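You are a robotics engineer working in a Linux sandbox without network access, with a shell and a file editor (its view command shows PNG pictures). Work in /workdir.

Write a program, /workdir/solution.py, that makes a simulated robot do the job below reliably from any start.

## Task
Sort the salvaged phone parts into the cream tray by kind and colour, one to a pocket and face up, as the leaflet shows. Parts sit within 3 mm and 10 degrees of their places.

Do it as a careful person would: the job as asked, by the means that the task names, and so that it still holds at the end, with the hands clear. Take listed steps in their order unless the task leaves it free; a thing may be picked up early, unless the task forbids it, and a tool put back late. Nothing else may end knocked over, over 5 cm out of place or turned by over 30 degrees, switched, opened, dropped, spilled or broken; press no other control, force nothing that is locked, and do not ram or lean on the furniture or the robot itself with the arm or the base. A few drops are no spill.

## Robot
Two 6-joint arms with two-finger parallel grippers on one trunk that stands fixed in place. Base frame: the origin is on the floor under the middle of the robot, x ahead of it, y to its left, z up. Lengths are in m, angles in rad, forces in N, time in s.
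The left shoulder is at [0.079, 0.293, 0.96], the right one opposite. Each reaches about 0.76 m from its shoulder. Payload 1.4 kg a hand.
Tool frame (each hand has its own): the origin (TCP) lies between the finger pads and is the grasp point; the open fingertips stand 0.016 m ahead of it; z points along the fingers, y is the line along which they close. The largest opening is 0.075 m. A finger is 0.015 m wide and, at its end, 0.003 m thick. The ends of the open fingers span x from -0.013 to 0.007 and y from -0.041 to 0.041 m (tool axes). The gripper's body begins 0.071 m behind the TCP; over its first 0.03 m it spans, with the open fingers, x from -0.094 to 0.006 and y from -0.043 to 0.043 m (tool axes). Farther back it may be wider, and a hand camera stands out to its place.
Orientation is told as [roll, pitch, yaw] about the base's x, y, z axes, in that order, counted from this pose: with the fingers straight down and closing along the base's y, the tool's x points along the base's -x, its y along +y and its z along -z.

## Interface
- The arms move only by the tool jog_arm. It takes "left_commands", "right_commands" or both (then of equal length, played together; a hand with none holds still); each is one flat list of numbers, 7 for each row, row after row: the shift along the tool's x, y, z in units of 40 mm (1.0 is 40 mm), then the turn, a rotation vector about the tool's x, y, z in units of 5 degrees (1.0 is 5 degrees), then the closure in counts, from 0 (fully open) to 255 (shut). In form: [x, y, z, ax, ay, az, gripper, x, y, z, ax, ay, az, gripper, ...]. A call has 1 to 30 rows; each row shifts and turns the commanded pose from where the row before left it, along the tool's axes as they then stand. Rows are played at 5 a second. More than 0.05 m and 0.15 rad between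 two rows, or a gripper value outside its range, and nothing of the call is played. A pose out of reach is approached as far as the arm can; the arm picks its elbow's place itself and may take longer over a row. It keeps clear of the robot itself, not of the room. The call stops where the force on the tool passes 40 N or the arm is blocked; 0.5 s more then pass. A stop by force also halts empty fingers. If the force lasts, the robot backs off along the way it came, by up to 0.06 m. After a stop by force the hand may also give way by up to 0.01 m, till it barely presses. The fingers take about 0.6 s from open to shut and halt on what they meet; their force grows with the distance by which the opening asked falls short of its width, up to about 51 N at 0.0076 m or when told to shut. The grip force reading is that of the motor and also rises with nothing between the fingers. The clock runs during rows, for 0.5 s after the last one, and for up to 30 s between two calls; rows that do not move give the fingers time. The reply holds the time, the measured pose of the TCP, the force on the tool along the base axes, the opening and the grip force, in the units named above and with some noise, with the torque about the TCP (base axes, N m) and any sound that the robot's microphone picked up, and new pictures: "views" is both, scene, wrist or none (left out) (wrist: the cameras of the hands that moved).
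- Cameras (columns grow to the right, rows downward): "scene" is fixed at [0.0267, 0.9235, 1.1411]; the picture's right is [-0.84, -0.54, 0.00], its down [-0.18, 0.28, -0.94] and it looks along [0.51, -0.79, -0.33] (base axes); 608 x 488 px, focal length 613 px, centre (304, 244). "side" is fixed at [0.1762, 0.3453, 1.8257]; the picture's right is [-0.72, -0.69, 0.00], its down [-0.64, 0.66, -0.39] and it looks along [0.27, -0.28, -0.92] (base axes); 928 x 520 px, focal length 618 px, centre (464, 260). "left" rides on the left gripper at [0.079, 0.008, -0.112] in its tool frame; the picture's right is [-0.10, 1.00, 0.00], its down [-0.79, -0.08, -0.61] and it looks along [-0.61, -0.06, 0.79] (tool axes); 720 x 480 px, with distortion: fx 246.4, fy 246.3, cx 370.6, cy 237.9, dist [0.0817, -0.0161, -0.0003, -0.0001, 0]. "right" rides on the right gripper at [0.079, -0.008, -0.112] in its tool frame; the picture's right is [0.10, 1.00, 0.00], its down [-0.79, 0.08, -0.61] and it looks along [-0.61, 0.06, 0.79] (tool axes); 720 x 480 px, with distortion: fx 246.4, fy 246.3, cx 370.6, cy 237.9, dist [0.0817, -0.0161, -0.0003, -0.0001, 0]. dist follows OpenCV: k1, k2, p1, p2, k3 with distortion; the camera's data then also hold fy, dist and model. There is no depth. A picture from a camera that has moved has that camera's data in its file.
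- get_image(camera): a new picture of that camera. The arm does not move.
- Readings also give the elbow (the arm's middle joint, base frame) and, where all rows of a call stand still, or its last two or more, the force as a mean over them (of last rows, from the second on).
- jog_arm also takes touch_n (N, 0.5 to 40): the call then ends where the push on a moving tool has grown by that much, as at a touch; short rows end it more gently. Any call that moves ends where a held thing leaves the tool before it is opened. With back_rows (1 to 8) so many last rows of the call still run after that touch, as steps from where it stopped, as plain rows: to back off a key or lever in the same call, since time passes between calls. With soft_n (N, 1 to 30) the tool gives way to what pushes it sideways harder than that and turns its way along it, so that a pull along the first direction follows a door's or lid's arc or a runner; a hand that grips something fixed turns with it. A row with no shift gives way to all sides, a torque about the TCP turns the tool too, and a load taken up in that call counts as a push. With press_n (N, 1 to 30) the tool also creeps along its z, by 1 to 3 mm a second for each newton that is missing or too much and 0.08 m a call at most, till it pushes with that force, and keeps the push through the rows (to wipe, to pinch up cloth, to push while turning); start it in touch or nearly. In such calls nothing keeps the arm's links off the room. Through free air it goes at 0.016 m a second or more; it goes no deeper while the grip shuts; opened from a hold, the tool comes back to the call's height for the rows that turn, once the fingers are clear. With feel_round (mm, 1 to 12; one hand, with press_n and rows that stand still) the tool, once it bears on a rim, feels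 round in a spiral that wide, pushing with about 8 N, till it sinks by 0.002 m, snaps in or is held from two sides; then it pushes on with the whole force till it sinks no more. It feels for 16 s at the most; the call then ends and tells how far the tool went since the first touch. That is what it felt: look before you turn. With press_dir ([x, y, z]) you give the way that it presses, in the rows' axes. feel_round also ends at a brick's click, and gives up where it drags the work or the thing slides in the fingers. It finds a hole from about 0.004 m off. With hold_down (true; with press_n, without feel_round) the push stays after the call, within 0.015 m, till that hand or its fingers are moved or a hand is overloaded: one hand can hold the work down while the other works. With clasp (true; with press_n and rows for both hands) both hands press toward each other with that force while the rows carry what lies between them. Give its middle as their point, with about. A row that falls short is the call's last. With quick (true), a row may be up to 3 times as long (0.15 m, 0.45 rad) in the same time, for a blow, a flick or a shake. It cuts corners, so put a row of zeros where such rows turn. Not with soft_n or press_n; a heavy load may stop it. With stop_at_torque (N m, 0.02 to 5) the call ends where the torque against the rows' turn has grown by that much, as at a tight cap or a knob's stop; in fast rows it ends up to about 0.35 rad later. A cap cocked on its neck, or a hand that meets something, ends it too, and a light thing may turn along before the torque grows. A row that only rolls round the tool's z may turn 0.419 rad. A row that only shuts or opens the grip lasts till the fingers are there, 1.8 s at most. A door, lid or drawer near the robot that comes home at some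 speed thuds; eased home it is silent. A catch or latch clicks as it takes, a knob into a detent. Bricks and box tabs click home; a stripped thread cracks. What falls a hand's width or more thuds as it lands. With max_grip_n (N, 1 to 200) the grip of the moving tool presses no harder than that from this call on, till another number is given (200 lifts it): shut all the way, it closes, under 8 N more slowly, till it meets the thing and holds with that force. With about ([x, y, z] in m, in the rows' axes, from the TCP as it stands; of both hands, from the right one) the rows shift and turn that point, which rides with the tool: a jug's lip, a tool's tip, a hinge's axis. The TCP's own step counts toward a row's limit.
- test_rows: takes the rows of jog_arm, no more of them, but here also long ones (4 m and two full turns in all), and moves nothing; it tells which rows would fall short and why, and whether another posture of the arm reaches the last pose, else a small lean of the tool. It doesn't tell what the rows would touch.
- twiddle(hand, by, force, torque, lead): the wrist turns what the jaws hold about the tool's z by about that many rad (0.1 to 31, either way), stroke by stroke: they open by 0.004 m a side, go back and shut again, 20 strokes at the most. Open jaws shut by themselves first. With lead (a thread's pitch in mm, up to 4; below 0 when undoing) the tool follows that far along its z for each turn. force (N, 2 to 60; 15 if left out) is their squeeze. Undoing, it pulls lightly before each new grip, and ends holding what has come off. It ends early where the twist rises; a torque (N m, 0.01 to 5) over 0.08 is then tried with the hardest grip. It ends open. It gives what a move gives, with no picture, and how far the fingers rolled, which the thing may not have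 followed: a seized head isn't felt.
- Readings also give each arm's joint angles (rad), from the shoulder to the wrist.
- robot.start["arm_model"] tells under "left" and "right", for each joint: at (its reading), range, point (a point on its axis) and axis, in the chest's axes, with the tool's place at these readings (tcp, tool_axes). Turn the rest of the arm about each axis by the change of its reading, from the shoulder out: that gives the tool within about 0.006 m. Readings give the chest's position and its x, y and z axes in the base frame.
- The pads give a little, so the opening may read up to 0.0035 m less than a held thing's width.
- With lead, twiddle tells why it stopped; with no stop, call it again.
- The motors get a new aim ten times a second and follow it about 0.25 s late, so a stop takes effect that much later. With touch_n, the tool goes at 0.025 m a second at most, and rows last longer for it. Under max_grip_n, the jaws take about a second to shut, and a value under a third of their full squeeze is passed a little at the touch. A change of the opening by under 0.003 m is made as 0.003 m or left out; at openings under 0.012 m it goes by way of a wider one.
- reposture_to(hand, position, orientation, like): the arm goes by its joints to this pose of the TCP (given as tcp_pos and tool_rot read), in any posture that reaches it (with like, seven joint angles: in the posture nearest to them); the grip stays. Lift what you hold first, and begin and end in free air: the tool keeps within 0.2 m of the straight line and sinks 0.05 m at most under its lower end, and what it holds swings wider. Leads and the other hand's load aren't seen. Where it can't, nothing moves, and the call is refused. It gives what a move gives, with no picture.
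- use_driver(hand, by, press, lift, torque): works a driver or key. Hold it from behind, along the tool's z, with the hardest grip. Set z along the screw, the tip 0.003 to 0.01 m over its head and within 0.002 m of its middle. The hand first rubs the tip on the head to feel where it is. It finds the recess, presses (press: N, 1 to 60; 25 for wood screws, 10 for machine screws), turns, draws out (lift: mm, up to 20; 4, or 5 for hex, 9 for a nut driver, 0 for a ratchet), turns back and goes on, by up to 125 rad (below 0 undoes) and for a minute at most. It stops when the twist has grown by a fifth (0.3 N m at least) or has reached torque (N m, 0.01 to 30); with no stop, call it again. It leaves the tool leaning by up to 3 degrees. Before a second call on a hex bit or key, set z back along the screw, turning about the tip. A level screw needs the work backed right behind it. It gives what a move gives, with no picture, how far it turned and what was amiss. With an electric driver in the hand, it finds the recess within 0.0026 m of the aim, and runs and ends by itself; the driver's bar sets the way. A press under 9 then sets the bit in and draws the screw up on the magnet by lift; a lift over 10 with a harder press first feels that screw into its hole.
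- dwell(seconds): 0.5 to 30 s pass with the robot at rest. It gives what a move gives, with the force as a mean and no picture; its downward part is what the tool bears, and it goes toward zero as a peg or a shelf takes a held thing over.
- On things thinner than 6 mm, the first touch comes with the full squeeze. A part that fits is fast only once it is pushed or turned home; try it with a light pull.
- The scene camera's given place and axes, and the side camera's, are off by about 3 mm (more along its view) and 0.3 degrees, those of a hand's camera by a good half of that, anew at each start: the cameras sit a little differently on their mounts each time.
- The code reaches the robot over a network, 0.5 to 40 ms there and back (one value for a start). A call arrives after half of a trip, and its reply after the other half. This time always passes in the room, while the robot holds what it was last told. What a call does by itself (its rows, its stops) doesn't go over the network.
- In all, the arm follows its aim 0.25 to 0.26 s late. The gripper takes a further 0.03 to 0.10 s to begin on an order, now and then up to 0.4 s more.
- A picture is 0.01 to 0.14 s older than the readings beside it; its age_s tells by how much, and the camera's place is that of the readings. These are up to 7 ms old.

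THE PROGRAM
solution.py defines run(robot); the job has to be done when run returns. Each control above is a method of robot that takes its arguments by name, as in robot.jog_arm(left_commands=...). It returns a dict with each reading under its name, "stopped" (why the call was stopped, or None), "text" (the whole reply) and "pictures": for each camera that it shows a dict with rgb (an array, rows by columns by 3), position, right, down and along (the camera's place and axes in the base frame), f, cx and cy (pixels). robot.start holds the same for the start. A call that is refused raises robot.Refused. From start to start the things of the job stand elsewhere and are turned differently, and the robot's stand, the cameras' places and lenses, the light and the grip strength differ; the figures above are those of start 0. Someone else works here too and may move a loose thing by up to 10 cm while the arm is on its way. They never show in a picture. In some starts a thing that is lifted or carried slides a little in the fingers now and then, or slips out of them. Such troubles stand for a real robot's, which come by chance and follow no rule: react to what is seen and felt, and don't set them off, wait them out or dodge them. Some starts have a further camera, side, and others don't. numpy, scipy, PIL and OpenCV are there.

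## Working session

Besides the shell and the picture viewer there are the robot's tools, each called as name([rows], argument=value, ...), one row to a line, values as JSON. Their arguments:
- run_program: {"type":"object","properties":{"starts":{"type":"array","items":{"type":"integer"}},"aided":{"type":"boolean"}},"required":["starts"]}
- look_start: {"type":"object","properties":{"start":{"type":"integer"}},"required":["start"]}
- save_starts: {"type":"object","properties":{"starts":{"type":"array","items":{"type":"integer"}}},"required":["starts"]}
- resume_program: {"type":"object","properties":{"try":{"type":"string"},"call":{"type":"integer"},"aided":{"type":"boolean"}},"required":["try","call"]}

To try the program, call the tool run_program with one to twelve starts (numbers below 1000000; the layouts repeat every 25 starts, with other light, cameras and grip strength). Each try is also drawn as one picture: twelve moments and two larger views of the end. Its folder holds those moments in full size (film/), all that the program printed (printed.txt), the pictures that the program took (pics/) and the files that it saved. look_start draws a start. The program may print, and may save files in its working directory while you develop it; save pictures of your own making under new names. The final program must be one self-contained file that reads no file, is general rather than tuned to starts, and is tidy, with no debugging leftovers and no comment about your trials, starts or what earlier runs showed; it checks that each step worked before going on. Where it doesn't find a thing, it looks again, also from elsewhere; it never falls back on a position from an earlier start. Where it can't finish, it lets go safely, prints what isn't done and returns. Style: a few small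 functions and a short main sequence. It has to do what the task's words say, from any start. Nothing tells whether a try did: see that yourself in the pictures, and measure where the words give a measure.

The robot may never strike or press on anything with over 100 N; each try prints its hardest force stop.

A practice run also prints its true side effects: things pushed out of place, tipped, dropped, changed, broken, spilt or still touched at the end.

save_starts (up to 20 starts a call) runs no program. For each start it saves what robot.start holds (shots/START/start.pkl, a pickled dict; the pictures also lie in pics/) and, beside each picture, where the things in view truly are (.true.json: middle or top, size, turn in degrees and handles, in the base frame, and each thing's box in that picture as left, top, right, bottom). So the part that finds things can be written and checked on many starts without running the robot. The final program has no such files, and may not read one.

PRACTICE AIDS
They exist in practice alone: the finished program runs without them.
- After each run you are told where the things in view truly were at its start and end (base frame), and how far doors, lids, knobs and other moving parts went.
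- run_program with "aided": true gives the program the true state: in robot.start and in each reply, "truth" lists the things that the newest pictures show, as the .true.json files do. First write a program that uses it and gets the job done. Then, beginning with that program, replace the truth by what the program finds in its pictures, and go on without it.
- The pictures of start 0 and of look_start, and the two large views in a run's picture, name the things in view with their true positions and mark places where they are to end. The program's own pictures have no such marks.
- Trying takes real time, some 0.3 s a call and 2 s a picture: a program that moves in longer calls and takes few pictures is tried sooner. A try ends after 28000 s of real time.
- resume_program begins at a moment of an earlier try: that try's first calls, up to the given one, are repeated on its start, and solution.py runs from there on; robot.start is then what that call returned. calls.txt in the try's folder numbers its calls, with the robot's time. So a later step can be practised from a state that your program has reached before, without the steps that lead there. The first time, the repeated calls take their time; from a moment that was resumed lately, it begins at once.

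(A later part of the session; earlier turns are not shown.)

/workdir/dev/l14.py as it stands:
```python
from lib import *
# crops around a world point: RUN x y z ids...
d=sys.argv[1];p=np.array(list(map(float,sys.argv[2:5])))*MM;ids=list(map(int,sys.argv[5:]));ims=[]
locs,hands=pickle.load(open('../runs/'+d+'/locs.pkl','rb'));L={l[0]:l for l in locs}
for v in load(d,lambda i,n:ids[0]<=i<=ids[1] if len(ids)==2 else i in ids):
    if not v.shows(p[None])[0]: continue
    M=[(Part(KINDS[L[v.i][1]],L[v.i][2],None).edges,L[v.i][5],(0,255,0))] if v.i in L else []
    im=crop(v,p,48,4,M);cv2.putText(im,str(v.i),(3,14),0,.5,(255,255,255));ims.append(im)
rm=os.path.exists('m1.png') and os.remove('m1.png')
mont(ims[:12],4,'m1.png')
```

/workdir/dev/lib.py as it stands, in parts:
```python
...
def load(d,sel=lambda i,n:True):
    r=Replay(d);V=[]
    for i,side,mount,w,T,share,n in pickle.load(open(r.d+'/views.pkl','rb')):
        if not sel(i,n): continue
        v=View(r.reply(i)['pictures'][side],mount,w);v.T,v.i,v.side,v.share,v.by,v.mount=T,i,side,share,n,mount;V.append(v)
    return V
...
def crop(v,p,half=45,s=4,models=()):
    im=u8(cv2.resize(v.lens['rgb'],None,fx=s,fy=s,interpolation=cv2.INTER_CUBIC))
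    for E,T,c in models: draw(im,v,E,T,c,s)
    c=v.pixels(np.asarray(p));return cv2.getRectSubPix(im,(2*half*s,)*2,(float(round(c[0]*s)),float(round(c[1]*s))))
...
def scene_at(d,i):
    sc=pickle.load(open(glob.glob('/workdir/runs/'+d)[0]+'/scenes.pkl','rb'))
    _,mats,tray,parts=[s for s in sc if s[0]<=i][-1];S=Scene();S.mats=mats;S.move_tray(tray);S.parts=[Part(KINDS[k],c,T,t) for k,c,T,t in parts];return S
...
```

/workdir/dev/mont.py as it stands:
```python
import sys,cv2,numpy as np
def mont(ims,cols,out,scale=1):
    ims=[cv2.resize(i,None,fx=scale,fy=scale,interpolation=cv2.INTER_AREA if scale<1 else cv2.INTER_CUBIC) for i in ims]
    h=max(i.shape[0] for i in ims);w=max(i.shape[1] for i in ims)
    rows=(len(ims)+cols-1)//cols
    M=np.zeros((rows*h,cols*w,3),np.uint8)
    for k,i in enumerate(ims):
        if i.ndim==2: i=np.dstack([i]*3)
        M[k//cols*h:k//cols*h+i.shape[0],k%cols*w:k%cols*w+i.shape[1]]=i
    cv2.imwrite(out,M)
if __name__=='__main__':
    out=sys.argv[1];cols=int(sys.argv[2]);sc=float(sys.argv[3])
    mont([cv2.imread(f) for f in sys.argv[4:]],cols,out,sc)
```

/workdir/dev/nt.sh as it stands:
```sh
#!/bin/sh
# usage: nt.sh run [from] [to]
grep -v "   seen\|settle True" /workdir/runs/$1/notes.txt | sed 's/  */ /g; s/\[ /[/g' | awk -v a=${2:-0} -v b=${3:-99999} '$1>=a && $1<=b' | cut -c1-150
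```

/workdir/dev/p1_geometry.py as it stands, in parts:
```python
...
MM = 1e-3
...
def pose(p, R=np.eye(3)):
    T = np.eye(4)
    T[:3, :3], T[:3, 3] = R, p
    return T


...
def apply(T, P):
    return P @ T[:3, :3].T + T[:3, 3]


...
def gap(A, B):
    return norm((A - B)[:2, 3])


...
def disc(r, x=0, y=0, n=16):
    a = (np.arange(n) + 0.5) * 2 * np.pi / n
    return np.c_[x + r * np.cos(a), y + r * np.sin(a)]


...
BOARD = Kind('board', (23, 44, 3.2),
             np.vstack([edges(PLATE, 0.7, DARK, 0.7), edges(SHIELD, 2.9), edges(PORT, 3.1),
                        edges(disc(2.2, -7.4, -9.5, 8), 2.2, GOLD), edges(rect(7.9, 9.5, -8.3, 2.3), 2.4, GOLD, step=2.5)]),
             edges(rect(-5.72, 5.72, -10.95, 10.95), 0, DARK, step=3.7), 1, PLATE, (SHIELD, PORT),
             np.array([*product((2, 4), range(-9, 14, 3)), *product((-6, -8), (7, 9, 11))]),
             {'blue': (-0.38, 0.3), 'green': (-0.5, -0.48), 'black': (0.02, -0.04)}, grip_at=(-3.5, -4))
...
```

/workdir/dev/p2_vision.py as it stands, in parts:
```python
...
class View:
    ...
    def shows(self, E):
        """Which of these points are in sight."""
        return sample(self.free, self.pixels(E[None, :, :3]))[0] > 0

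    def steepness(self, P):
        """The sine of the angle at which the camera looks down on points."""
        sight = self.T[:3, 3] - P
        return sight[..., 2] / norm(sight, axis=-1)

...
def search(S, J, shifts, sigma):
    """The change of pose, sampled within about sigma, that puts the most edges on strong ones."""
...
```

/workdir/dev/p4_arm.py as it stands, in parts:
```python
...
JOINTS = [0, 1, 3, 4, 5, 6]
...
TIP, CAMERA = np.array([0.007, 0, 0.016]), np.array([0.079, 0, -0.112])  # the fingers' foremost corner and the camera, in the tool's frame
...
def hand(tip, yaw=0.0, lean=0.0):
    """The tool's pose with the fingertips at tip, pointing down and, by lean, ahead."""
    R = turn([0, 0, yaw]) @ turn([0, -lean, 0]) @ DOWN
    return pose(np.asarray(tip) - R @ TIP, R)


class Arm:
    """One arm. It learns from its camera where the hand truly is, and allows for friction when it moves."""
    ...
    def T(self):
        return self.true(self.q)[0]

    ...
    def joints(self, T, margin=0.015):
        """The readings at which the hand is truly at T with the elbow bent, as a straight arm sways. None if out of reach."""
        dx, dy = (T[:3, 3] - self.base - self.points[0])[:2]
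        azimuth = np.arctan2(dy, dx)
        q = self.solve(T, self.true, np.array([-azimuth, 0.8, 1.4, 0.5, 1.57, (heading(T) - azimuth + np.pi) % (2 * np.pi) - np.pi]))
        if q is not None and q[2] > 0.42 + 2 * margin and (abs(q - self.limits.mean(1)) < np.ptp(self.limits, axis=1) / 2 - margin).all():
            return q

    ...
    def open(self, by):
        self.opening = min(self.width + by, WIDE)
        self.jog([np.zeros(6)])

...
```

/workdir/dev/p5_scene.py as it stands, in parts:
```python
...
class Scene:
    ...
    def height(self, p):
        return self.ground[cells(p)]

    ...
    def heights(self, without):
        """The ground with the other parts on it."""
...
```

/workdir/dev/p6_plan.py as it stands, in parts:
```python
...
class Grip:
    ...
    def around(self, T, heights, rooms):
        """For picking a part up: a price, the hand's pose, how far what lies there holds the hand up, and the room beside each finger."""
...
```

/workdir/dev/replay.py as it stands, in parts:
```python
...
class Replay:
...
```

```bash
cd /workdir/dev; ./nt.sh 027_start64 672 700 | cut -c1-140; echo; ./nt.sh 027_start64 815 880 | cut -c1-140;  echo; ./nt.sh 027_start64 296 326 | cut -c1-140
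```

```text
674 shut 35.1 tip [154.6 273.4 0.6]
677 obs 0.65 [1. 2.4 0.8]
677 in hand [-2.4 -0. -0.9 -3.3 -8.9 1.8] 0.77 wide [-3.1 0.2 -15.6] 0.79 view 676
684 obs 0.64 [1.9 3. 0.7]
684 locate holder purple share 0.87 moved [0.9 -4.1 1.1 -6.7] z -5.9 tilt 1.2 | loc 0.64 [1.9 3. 0.7] view 683
684 LIES purple holder [1. -5.6 1.1 -18.5 8.2 -6.7] False
684 PLAN purple holder [-154. -15.6 -5.9 -8.1 21. 1564.1] 0.69 ('right', 8, 0, 0) to [-74.8 -122.2 -3.4] s 1.2
687 TRAY MOVED [3.1 1.5 0. 0. 0. -2.9]
687 locate holder purple share 0.92 moved [0.7 -1.3 -0.9 18.8] z -6.9 tilt 1.0 | loc 0.72 [0.1 0.4 -1.9] view 686
689 TRAY MOVED [2.4 2.4 0. 0. 0. -2.2]
689 locate holder purple share 0.92 moved [-0.7 0.4 0.3 -6.3] z -6.7 tilt 1.0 | loc 0.73 [0.7 -0.7 -2. ] view 688
692 go failed True [-0.7 -0.3 4.6 -19.2 15.4 2.3]
692 go failed True [-0.7 -0.3 4.6 -19.2 15.4 2.3]
692 go failed True [-0.7 -0.3 4.6 -19.2 15.4 2.3]
693 shut 0.0 tip [-155.2 -23.9 -5.2]
693 FAILED the fingers missed it
694 EXAMINE [-155.2 -23.9 0. ]

819 obs 0.55 [0.6 0.5 -2.2]
819 locate bezel black share 0.95 moved [-0.5 0.6 -0.2 -7.5] z -7.2 tilt 0.7 | loc 0.55 [0.6 0.5 -2.2] view 818
819 LIES bezel [0.1 0.8 -0.2 3.2 13.9 1569.7] False
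819 PLAN bezel [-154.9 -149.2 -7.2 9.5 13.4 2355.1] 0.76 ('right', 8, 3, 0) to [-65.7 -1. -4.1] s 1.2
821 locate bezel black share 0.95 moved [0.1 -0.2 0.1 -6.7] z -7.1 tilt 0.8 | loc 0.58 [0.9 0.4 -1.8] view 820
824 locate bezel black share 0.93 moved [-0.9 -0.8 -0. 6.2] z -7.0 tilt 0.6 | loc 0.5 [-0.6 -0.8 -1.2] view 823
827 shut 31.2 tip [-160.5 -154.1 -8.1]
829 STOPPED stopped in row 16 (right hand): the held thing left the tool; the commanded pose is now the measured one
829 go failed False [-17.4 -41.8 2.2 5.1 2.9 218.9]
829 FAILED it did not get there
834 EXAMINE [-153.5 -80.3 -7. ]
840 there bezel [-87.9 -56.6 3.5 -32.9 -152.8 2.9] 0.55 False
840 PLAN bezel [-87.9 -56.6 3.5 -32.9 -152.8 2.9] 0.55 ('right', 22, 0, 1) to [-65.7 -1. -4.1] s 0.8
842 locate bezel black share 0.62 moved [-0.9 0.3 0.4 -5.8] z 3.8 tilt 8.5 | loc 0.65 [0. 0.1 -0.4] view 841
844 locate bezel None share 0.29 moved [-4. 0.3 3.7 -21.4] z 7.5 tilt 16.4 | loc 0.63 [0.4 -0.1 -0.2] view 843
849 shut 31.2 tip [-91.5 -57.8 0.7]
851 STOPPED stopped in row 20 (right hand): the held thing left the tool; the commanded pose is now the measured one
851 go failed False [-1.7 -6.2 -0.1 -19. 8.9 -91.5]
851 FAILED it did not get there
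852 EXAMINE [-67.5 -9.3 0. ]
859 there bezel [-69.6 -9.6 2.6 -129.2 68.6 30. ] 0.67 False
859 PLAN bezel [-69.6 -9.6 2.6 -129.2 68.6 30. ] 0.67 ('left', 16, 3, 0) to [-65.7 -1. -4.1] s 0.6
861 locate bezel black share 0.76 moved [0. 0.7 0.3 -7. ] z 2.9 tilt 7.3 | loc 0.56 [0.8 -1.3 -0.7] view 860
863 locate bezel black share 0.6 moved [0.1 0.6 0.8 11.2] z 3.7 tilt 3.9 | loc 0.52 [0.4 -1.3 -0.3] view 862
870 shut 30.4 tip [-71.2 -6.6 2.5]
873 obs 0.66 [0.5 0.8 -1.1]
873 in hand [-0.2 -0.1 0.5 -3.9 115.5 1.4] 0.2 wide [7.2 -0.7 41.9] 0.58 view 872
876 obs 0.62 [0.8 1.5 -1. ]
880 obs 0.59 [0.9 1.2 -0.6]
880 RELEASE bezel [0.5 -0.3 4.9 -122.5 68.3 1460.1] tip z 5.9

296 obs 0.6 [0.2 0.7 -2.3]
296 locate board black share 0.62 moved [2. -0.2 0.9 4.9] z 0.9 tilt 3.4 | loc 0.6 [0.2 0.7 -2.3] view 295
296 LIES black board [2.6 -0.8 0.9 -2.8 -58.7 3.1] NOT SEATED
296 PLAN black board [53.1 -99.9 0.9 -2.6 -58.7 -2.4] 0.49 ('right', 22, 0, 0) to [50.6 -99.1 -5.5] s 5.4
300 locate board black share 0.68 moved [-0.6 0. 0.7 6.5] z 1.6 tilt 3.7 | loc 0.65 [1.1 -0.4 1.4] view 299
302 locate board black share 0.55 moved [0.3 -0. -0.8 7.8] z 0.8 tilt 1.7 | loc 0.62 [1.1 -0.5 1.8] view 301
305 shut 43.3 tip [48.8 -99.5 3.7]
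308 obs 0.63 [0.8 -0.3 0.8]
308 in hand [-0.6 0. -1.4 -2.8 -95.3 -1.2] 0.79 wide [-0.4 -1.7 -101.9] 0.8 view 307
310 obs 0.66 [1.2 -0.5 2.5]
311 STOPPED stopped in row 2 (right hand): the held thing left the tool; the commanded pose is now the measured one
311 settle False 1 [-0.6 0.1 -0.6 -1.7 -0.5 -13.9]
311 FAILED it slipped
320 EXAMINE [-157. -46.7 -7. ]
326 SURVEY right
```

```bash
cd /workdir/dev; cat replay.py; cat > d1.py <<'EOF'
from lib import *
np.set_printoptions(precision=3,suppress=True,linewidth=200)
start,log=pickle.load(open('../runs/027_start64/log.pkl','rb'))
print(np.array(start['arm_model']['right']['range'])[JOINTS].T)
for i in range(685,694): print(i,log[i][0],log[i][2].get('right_joint angles'),log[i][2].get('right_tcp_pos'))
S=scene_at('027_start50',240)
for p in S.parts:
    if gap(p.T,pose([-.057,.35,0]))<.06: print(p,p.T[:3,3],p.trust)
print(S.mats)
EOF
python d1.py; python l14.py 027_start50 -57 350 2 241 248 250
```

```text
import pickle,glob,cv2,numpy as np
class Replay:
    class Refused(Exception): pass
    def __init__(s,d):
        s.d=d=glob.glob(f'/workdir/runs/{d}')[-1] if not d.startswith('/') else d
        s.start,s.log=pickle.load(open(d+'/log.pkl','rb'));s.i=0;s.files={};n=0
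        F=sorted(glob.glob(d+'/pics/*.png'),key=lambda f:int(f.split('/')[-1].split('_')[0]));F=[f for f in F if '/000_' not in f]
        for i,(name,k,o) in enumerate(s.log):
            for c in o['pictures']: s.files[i,c]=F[n] if n<len(F) else None;n+=1
    def reply(s,i):
        name,k,o=s.log[i];return {**o,'pictures':{c:{**p,'rgb':np.ascontiguousarray(cv2.imread(s.files[i,c])[...,::-1])} for c,p in o['pictures'].items()}}
    def __getattr__(s,name):
        def call(**k):
            if s.i>=len(s.log) or s.log[s.i][0]!=name: raise RuntimeError(f'replay diverged at {s.i}')
            s.i+=1;return s.reply(s.i-1)
        return call
def views(d,M):
    r=Replay(d);A={h:M.Arm(r,h) for h in('left','right')};V=[]
    for i,(name,k,o) in enumerate(r.log):
        if name=='get_image': r.i=i;V.append(A[k['camera']].look());V[-1].i=i
        elif name=='jog_arm':
            for h in A:
                if h+'_commands' in k: A[h].read(o)
    return r,A,V
[[-2.583 -1.536  0.035 -1.536  0.035 -2.059]
 [ 3.019  2.059  3.054  1.536  3.107  2.059]]
685 jog_arm [0.904, 0.703, 0.0, 1.707, 0.595, 1.48, -0.667] [0.3156, 0.005, 0.7748]
686 get_image None None
687 jog_arm [0.89, 0.766, 0.0, 1.707, 0.538, 1.456, -0.698] [0.3191, 0.0051, 0.7506]
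688 get_image None None
689 jog_arm [0.89, 0.789, 0.0, 1.707, 0.532, 1.457, -0.698] [0.3168, 0.0023, 0.7416]
690 jog_arm [0.89, 0.775, 0.0, 1.705, 0.525, 1.461, -0.698] [0.3204, 0.0062, 0.747]
691 jog_arm [0.888, 0.784, 0.0, 1.707, 0.529, 1.457, -0.695] [0.3182, 0.0034, 0.7435]
692 jog_arm [0.89, 0.787, 0.0, 1.705, 0.534, 1.459, -0.693] [0.3176, 0.0022, 0.7424]
693 jog_arm [0.89, 0.787, 0.0, 1.705, 0.538, 1.457, -0.693] [0.3168, 0.0019, 0.7424]
yellow holder [-0.115  0.342  0.003] 0.7017478831549578
black board [-0.057  0.347  0.003] 0.6858818019462392
{'left': array([[ 0.996, -0.093,  0.   ,  0.008],
       [ 0.093,  0.996,  0.   ,  0.308],
       [ 0.   ,  0.   ,  1.   ,  0.   ],
       [ 0.   ,  0.   ,  0.   ,  1.   ]]), 'right': array([[ 0.998, -0.061,  0.   , -0.022],
       [ 0.061,  0.998,  0.   , -0.313],
       [ 0.   ,  0.   ,  1.   ,  0.   ],
       [ 0.   ,  0.   ,  0.   ,  1.   ]])}
```

View /workdir/dev/m1.png

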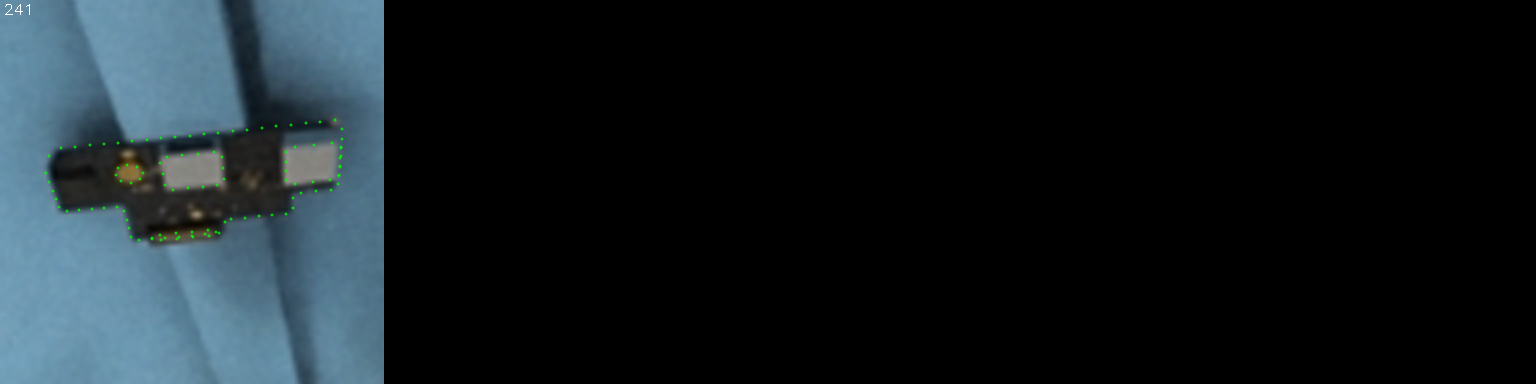

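```bash
cd /workdir/dev; awk '$1>=239 && $1<=247' ../runs/027_start50/notes.txt | sed 's/  */ /g' | cut -c1-160; cat > d1.py <<'EOF'
from lib import *
np.set_printoptions(precision=4,suppress=True,linewidth=200)
start,log=pickle.load(open('../runs/027_start50/log.pkl','rb'))
for i in range(240,247): print(i,log[i][0],log[i][2].get('left_joint angles'),log[i][2].get('left_tcp_pos'),log[i][2].get('left_grip_width'),log[i][2].get('left_wrist_force'))
locs,_=pickle.load(open('../runs/027_start50/locs.pkl','rb'))
T=[l for l in locs if l[0]==241][0][5];print(T)
S=scene_at('027_start50',240);p=[p for p in S.parts if gap(p.T,T)<.01][0];p.T=T
g=Grip(None,BOARD,np.radians(36),0);o=g.around(T,S.heights(p),(.005,.003));print(o[0],o[2:],apply(o[1],TIP), S.height(T[:3,3]))
EOF
python d1.py
```

```text
239 obs 0.61 [-1. 0.1 -2.5]
239 locate board black share 0.7 moved [ 1.4 -0.5 -0.1 -13.6] z -0.1 tilt 0.5 | loc 0.61 [-1. 0.1 -2.5] view 238
239 LIES black board [ 1.4 -0.1 -0.1 8. 3.9 -30.8] seated
239 PLAN black board [-57.1 347.5 2.9 2. 2.2 -9.9] 0.69 ('left', 36, 0, 0) to [ 47.8 -100.3 0. ] s 0.9
242 TRAY MOVED [ 3. -0.3 0. 0. 0. 9.1]
242 locate board black share 0.64 moved [-1.9 3.2 -0.5 0. ] z 2.4 tilt 0.7 | loc 0.44 [ 0.1 0.9 -2.1] view 241
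243 settle True 1 [-2.3 -1.6 -1.7 6.3 18.5 0.8]
245 settle True 2 [ 0.5 0.3 -0.2 11.2 11.1 13.8]
246 shut 0.0 tip [-56.9 354.1 8.6]
246 FAILED the fingers missed it
247 EXAMINE [-56.9 354.1 0. ]
240 jog_arm [-0.412, 0.6, 0.0, 1.951, 0.077, 1.325, -0.339] [0.4703, 0.4503, 0.7789] 0.0542 [3.5, 0.1, -0.6]
241 get_image None None None None
242 jog_arm [-0.408, 0.686, 0.0, 1.955, 0.028, 1.344, -0.344] [0.4639, 0.4501, 0.7467] 0.0542 [-0.8, -1.2, 1.8]
243 jog_arm [-0.407, 0.717, 0.0, 1.953, -0.01, 1.344, -0.347] [0.4661, 0.4503, 0.7364] 0.0542 [-2.0, 0.1, 2.2]
244 jog_arm [-0.407, 0.714, 0.0, 1.953, -0.012, 1.351, -0.335] [0.4669, 0.4511, 0.738] 0.0542 [1.8, 0.7, -2.0]
245 jog_arm [-0.408, 0.698, 0.0, 1.951, -0.019, 1.353, -0.335] [0.4723, 0.4544, 0.7457] 0.0 [-1.4, 0.0, -0.3]
246 jog_arm [-0.408, 0.698, 0.0, 1.951, -0.019, 1.353, -0.335] [0.4723, 0.4545, 0.7458] 0.006 [-1.1, 1.0, -1.6]
[[ 1.      0.0099  0.0004 -0.059 ]
 [-0.0099  0.9999 -0.0118  0.3507]
 [-0.0006  0.0118  0.9999  0.0024]
 [ 0.      0.      0.      1.    ]]
0.0 (0, 0.005) [-0.063   0.3507 -0.0001] 0.003
```

```bash
cd /workdir/dev; ./nt.sh 027_start50 247 306 | cut -c1-140; grep -h "PLAN" ../runs/027*/notes.txt | sed "s/.*('\(left\|right\)', \(-\?[0-9]*\),.*/\2/" | sort -n | uniq -c | paste -sd' '
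```

```text
247 EXAMINE [-56.9 354.1 0. ]
254 there bezel [-45.1 255.7 2.6 11.5 7.8 316.1] 0.71 False
254 there yellow holder [-115.2 342. 3.2 1.5 -8.1 -260.6] 0.7 False
254 there black board [-53.4 330.1 1.5 228.9 6.4 1.6] 0.69 False
254 PLAN black board [-53.4 330.1 1.5 228.9 6.4 1.6] 0.69 ('left', 8, 1, 1) to [-155. 60. -785.4] s 12.1
256 locate board black share 0.73 moved [-0.2 -0.9 -0.2 2.1] z 1.3 tilt 13.1 | loc None view 255
258 locate board black share 0.69 moved [-0.2 -0. -0.1 1.1] z 1.2 tilt 12.9 | loc None view 257
260 shut 22.4 tip [-53.5 319.5 -3.2]
263 obs 0.79 [2.4 -1.7 0.6]
263 in hand [0.8 0.1 -0.5 -6.1 -30. 3.6] 0.63 wide [1.7 -2. -7.3] 0.7 view 262
280 obs 0.81 [2.3 -0.8 0.2]
280 locate board black share 0.79 moved [0. 1.7 -0.1 -26.7] z -7.1 tilt 0.1 | loc 0.81 [2.3 -0.8 0.2] view 279
280 LIES black board [-1.3 1.8 -0.1 1.5 0.5 -16.3] False
280 PLAN black board [-156.3 61.8 -7.1 1.3 1. -801.7] 0.63 ('left', 36, 0, 0) to [51.8 -100.2 9.1] s 0.7
282 locate board black share 0.79 moved [-0.5 0.5 0.1 -10.3] z -7.0 tilt 0.2 | loc 0.79 [1.7 -2. 0.9] view 281
285 TRAY MOVED [1.3 1.5 0. 0. 0. 4.8]
285 locate board black share 0.67 moved [1.2 -1.4 0.7 -11.2] z -6.3 tilt 1.3 | loc 0.43 [1.5 -2.5 4.4] view 284
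288 shut 43.2 tip [-159.1 63. -6. ]
292 obs 0.69 [2.1 2.1 -1.1]
292 in hand [1. -0.2 -0.5 2.8 4.5 -1.5] 0.65 wide [2.7 -3.5 18.2] 0.73 view 291
294 obs 0.68 [1.6 1.5 -0.7]
302 obs 0.55 [1.5 1.7 -1.1]
302 RELEASE black board [-0.7 0.1 3. -19.4 9.7 -5.4] tip z 4.3
305 obs 0.61 [1.9 1.6 -1.5]
305 locate board black share 0.64 moved [-4. 0.2 2.8 -4.7] z 2.8 tilt 8.6 | loc 0.61 [1.9 1.6 -1.5] view 304
305 LIES black board [-4.7 0.2 2.8 0.4 150.3 -10. ] NOT SEATED
305 PLAN black board [44.9 -98.3 2.8 0.8 150.3 -5.1] 0.52 ('left', 36, 0, 0) to [49.6 -98.6 4.8] s 0.9
      2 0      17 8      31 16      27 22      15 27      22 32       6 36       3 39       2 43       3 50
```

```bash
cd /workdir/dev; cat > st.py <<'EOF'
import re,glob,sys,numpy as np,collections
np.set_printoptions(precision=1,suppress=True,linewidth=200)
S=collections.defaultdict(list);P=collections.defaultdict(list);H=collections.defaultdict(list)
num=lambda s:np.array(list(map(float,s.split())))
for f in sorted(sum((glob.glob('/workdir/runs/%s/notes.txt'%g) for g in sys.argv[1:]),[])):
    for l in open(f):
        if m:=re.search(r"PLAN (.*?) \[.*\('(\w+)', (-?\d+),",l): kind,lean=m[1].split()[-1],int(m[3])
        elif m:=re.search(r'RELEASE .*?\[(.*?)\]',l): rel=num(m[1])
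        elif (m:=re.search(r'LIES .*?\[(.*?)\] (seated|NOT)',l)): S[lean].append((m[2]=='seated',*num(m[1])[:2],rel[2]));S[kind].append(S[lean][-1])
        elif m:=re.search(r'shut ([\d.]+)',l): P[lean].append(1)
        elif 'missed it' in l: P[lean][-1]=0
        elif m:=re.search(r'in hand \[(.*?)\]',l): H[lean].append(num(m[1])[[0,2]])
for k in sorted(S,key=str):
    a=np.array(S[k]);print(k,'n',len(a),'unseated',int((1-a[:,0]).sum()),'mean',a[:,1:].mean(0),'sd',a[:,1:].std(0),'| picks',len(P[k]),'missed',len(P[k])-sum(P[k]),'in hand',H[k] and (np.mean(H[k],0),np.std(H[k],0)))
EOF
python st.py '02[1-7]*'
```

```text
-27 n 1 unseated 0 mean [-0.4  1.1  4.2] sd [0. 0. 0.] | picks 1 missed 0 in hand (array([ 0.4, -0.2]), array([0., 0.]))
0 n 3 unseated 0 mean [-0.1 -0.2  3. ] sd [0.7 0.3 1.2] | picks 4 missed 1 in hand (array([0.6, 0.2]), array([1.3, 0.8]))
16 n 41 unseated 1 mean [-0.   0.2  5.2] sd [0.5 0.6 2.2] | picks 69 missed 7 in hand (array([0.3, 0.2]), array([1.2, 0.7]))
22 n 33 unseated 1 mean [-0.2 -0.1  6.1] sd [0.7 0.6 1.9] | picks 58 missed 4 in hand (array([0.3, 0. ]), array([1.2, 0.8]))
27 n 22 unseated 1 mean [-0.1 -0.   6.3] sd [0.6 0.7 2.2] | picks 30 missed 0 in hand (array([0.5, 0.1]), array([1.3, 0.9]))
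32 n 32 unseated 4 mean [-0.1  0.   6.9] sd [1.5 0.4 2.3] | picks 51 missed 0 in hand (array([ 0.3, -0. ]), array([1.4, 0.8]))
36 n 12 unseated 1 mean [-0.5  0.3  5. ] sd [1.4 0.4 1.6] | picks 17 missed 1 in hand (array([ 0.2, -0. ]), array([1.1, 0.7]))
39 n 6 unseated 3 mean [2.1 0.6 6.6] sd [2.2 1.2 2.4] | picks 7 missed 0 in hand (array([0.2, 0.1]), array([0.8, 0.7]))
43 n 3 unseated 1 mean [1.  0.2 6.1] sd [1.3 0.9 1. ] | picks 6 missed 0 in hand (array([1.4, 0.8]), array([0.8, 0.5]))
50 n 1 unseated 0 mean [-0.8 -0.8  8.1] sd [0. 0. 0.] | picks 9 missed 2 in hand (array([0.7, 0.3]), array([0.5, 0.4]))
8 n 22 unseated 1 mean [-0.1 -0.2  5.6] sd [0.9 0.4 2.6] | picks 36 missed 2 in hand (array([ 0.1, -0. ]), array([1.2, 0.8]))
bezel n 39 unseated 3 mean [-0.1  0.   7.6] sd [1.5 0.6 1.9] | picks 0 missed 0 in hand []
board n 53 unseated 4 mean [ 0.  -0.   5.8] sd [1.1 0.5 1.5] | picks 0 missed 0 in hand []
holder n 50 unseated 4 mean [-0.4  0.2  6.4] sd [0.7 0.8 2.2] | picks 0 missed 0 in hand []
module n 34 unseated 2 mean [ 0.4 -0.1  3.2] sd [1.1 0.6 1.3] | picks 0 missed 0 in hand []
```

```bash
cd /workdir/dev; cat > d1.py <<'EOF'
from lib import *
np.set_printoptions(precision=2,suppress=True,linewidth=200)
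r=Replay('027_start64');r.start['pictures']={c:{**p} for c,p in r.start['pictures'].items()}
A=[Arm(r,s) for s in('left','right')]
for a in A: print(a.side,a.axes.tolist(),a.limits.T)
for a in A: a.errors[13:]=[-.47,-.01,-.727]
for y in (-.3,-.2,-.1,0,.1):
    for x in (-.155,-.05,.08):
        o=[]
        for a in A:
            yy=-y if a.side=='left' else y
            o.append(''.join('#' if a.joints(hand([x,yy-.01,0],yaw*a.sign,.3),.12) is not None else '.' for yaw in np.radians(range(-180,180,15))))
        print(x,y,*o)
EOF
python d1.py
```

```text
left [[0.0, 0.0, -1.0], [0.41386571890478924, 0.9103379409402983, 0.0], [0.41386571890478924, 0.9103379409402983, 0.0], [0.41386571890478924, 0.9103379409402983, 0.0], [0.9103256333286275, -0.4138601235117785, 0.005199949196744521], [-0.007701493101637675, -0.0044967408082972685, 0.9999602323723222]] [[-2.58 -1.54  0.03 -1.54  0.03 -2.06]
 [ 3.02  2.06  3.05  1.54  3.11  2.06]]
right [[0.0, 0.0, 1.0], [0.6263231312986668, 0.779563554304736, 0.0], [0.6263231312986668, 0.779563554304736, 0.0], [0.6263231312986668, 0.779563554304736, 0.0], [-0.7795508901479862, 0.6263129565614475, -0.005700009889525738], [-0.0038055451205677117, -0.013898425657192511, -0.9998961704050009]] [[-2.58 -1.54  0.03 -1.54  0.03 -2.06]
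 [ 3.02  2.06  3.05  1.54  3.11  2.06]]
-0.155 -0.3 .....###############.... ......#############.....
-0.05 -0.3 .....###############.... ......#############.....
0.08 -0.3 .....###############.... ......#############.....
-0.155 -0.2 ....##############...... ......############......
-0.05 -0.2 ....###############..... ......#############.....
0.08 -0.2 ....###############..... ......#############.....
-0.155 -0.1 ...##############....... ......###########.......
-0.05 -0.1 ...###############...... ......############......
0.08 -0.1 ......##########........ ......##########........
-0.155 0 ..##############........ ......##########........
-0.05 0 ...##############....... ......###########.......
0.08 0 ........................ ........................
-0.155 0.1 .###############........ ......##########........
-0.05 0.1 .....########........... ......#######...........
0.08 0.1 ........................ ........................
```

```bash
cd /workdir/dev; cat > l15.py <<'EOF'
from lib import *
# best crops round a world point: RUN x y z from to [n]
d=sys.argv[1];p=np.array(list(map(float,sys.argv[2:5])))*MM;lo,hi=map(int,sys.argv[5:7]);ims=[]
V=[v for v in load(d,lambda i,n:lo<=i<=hi) if v.shows(p+np.c_[disc(.012),np.zeros(16)]).all() and v.steepness(p)>.45]
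for v in V[:int(sys.argv[7])]:
    im=crop(v,p,32,6);cv2.putText(im,str(v.i),(3,14),0,.5,(255,255,255));ims.append(im)
pickle.dump(ims,open(sys.argv[8],'wb'))
EOF
python l15.py 027_start64 -33 -350 3 455 545 8 a.pkl; python l15.py 026_start60 -153 203 -2 436 480 4 b.pkl; rm m1.png; python -c "
import pickle;from mont import mont
mont(pickle.load(open('a.pkl','rb'))+pickle.load(open('b.pkl','rb')),4,'m1.png')"
```

```text
(no output)
```

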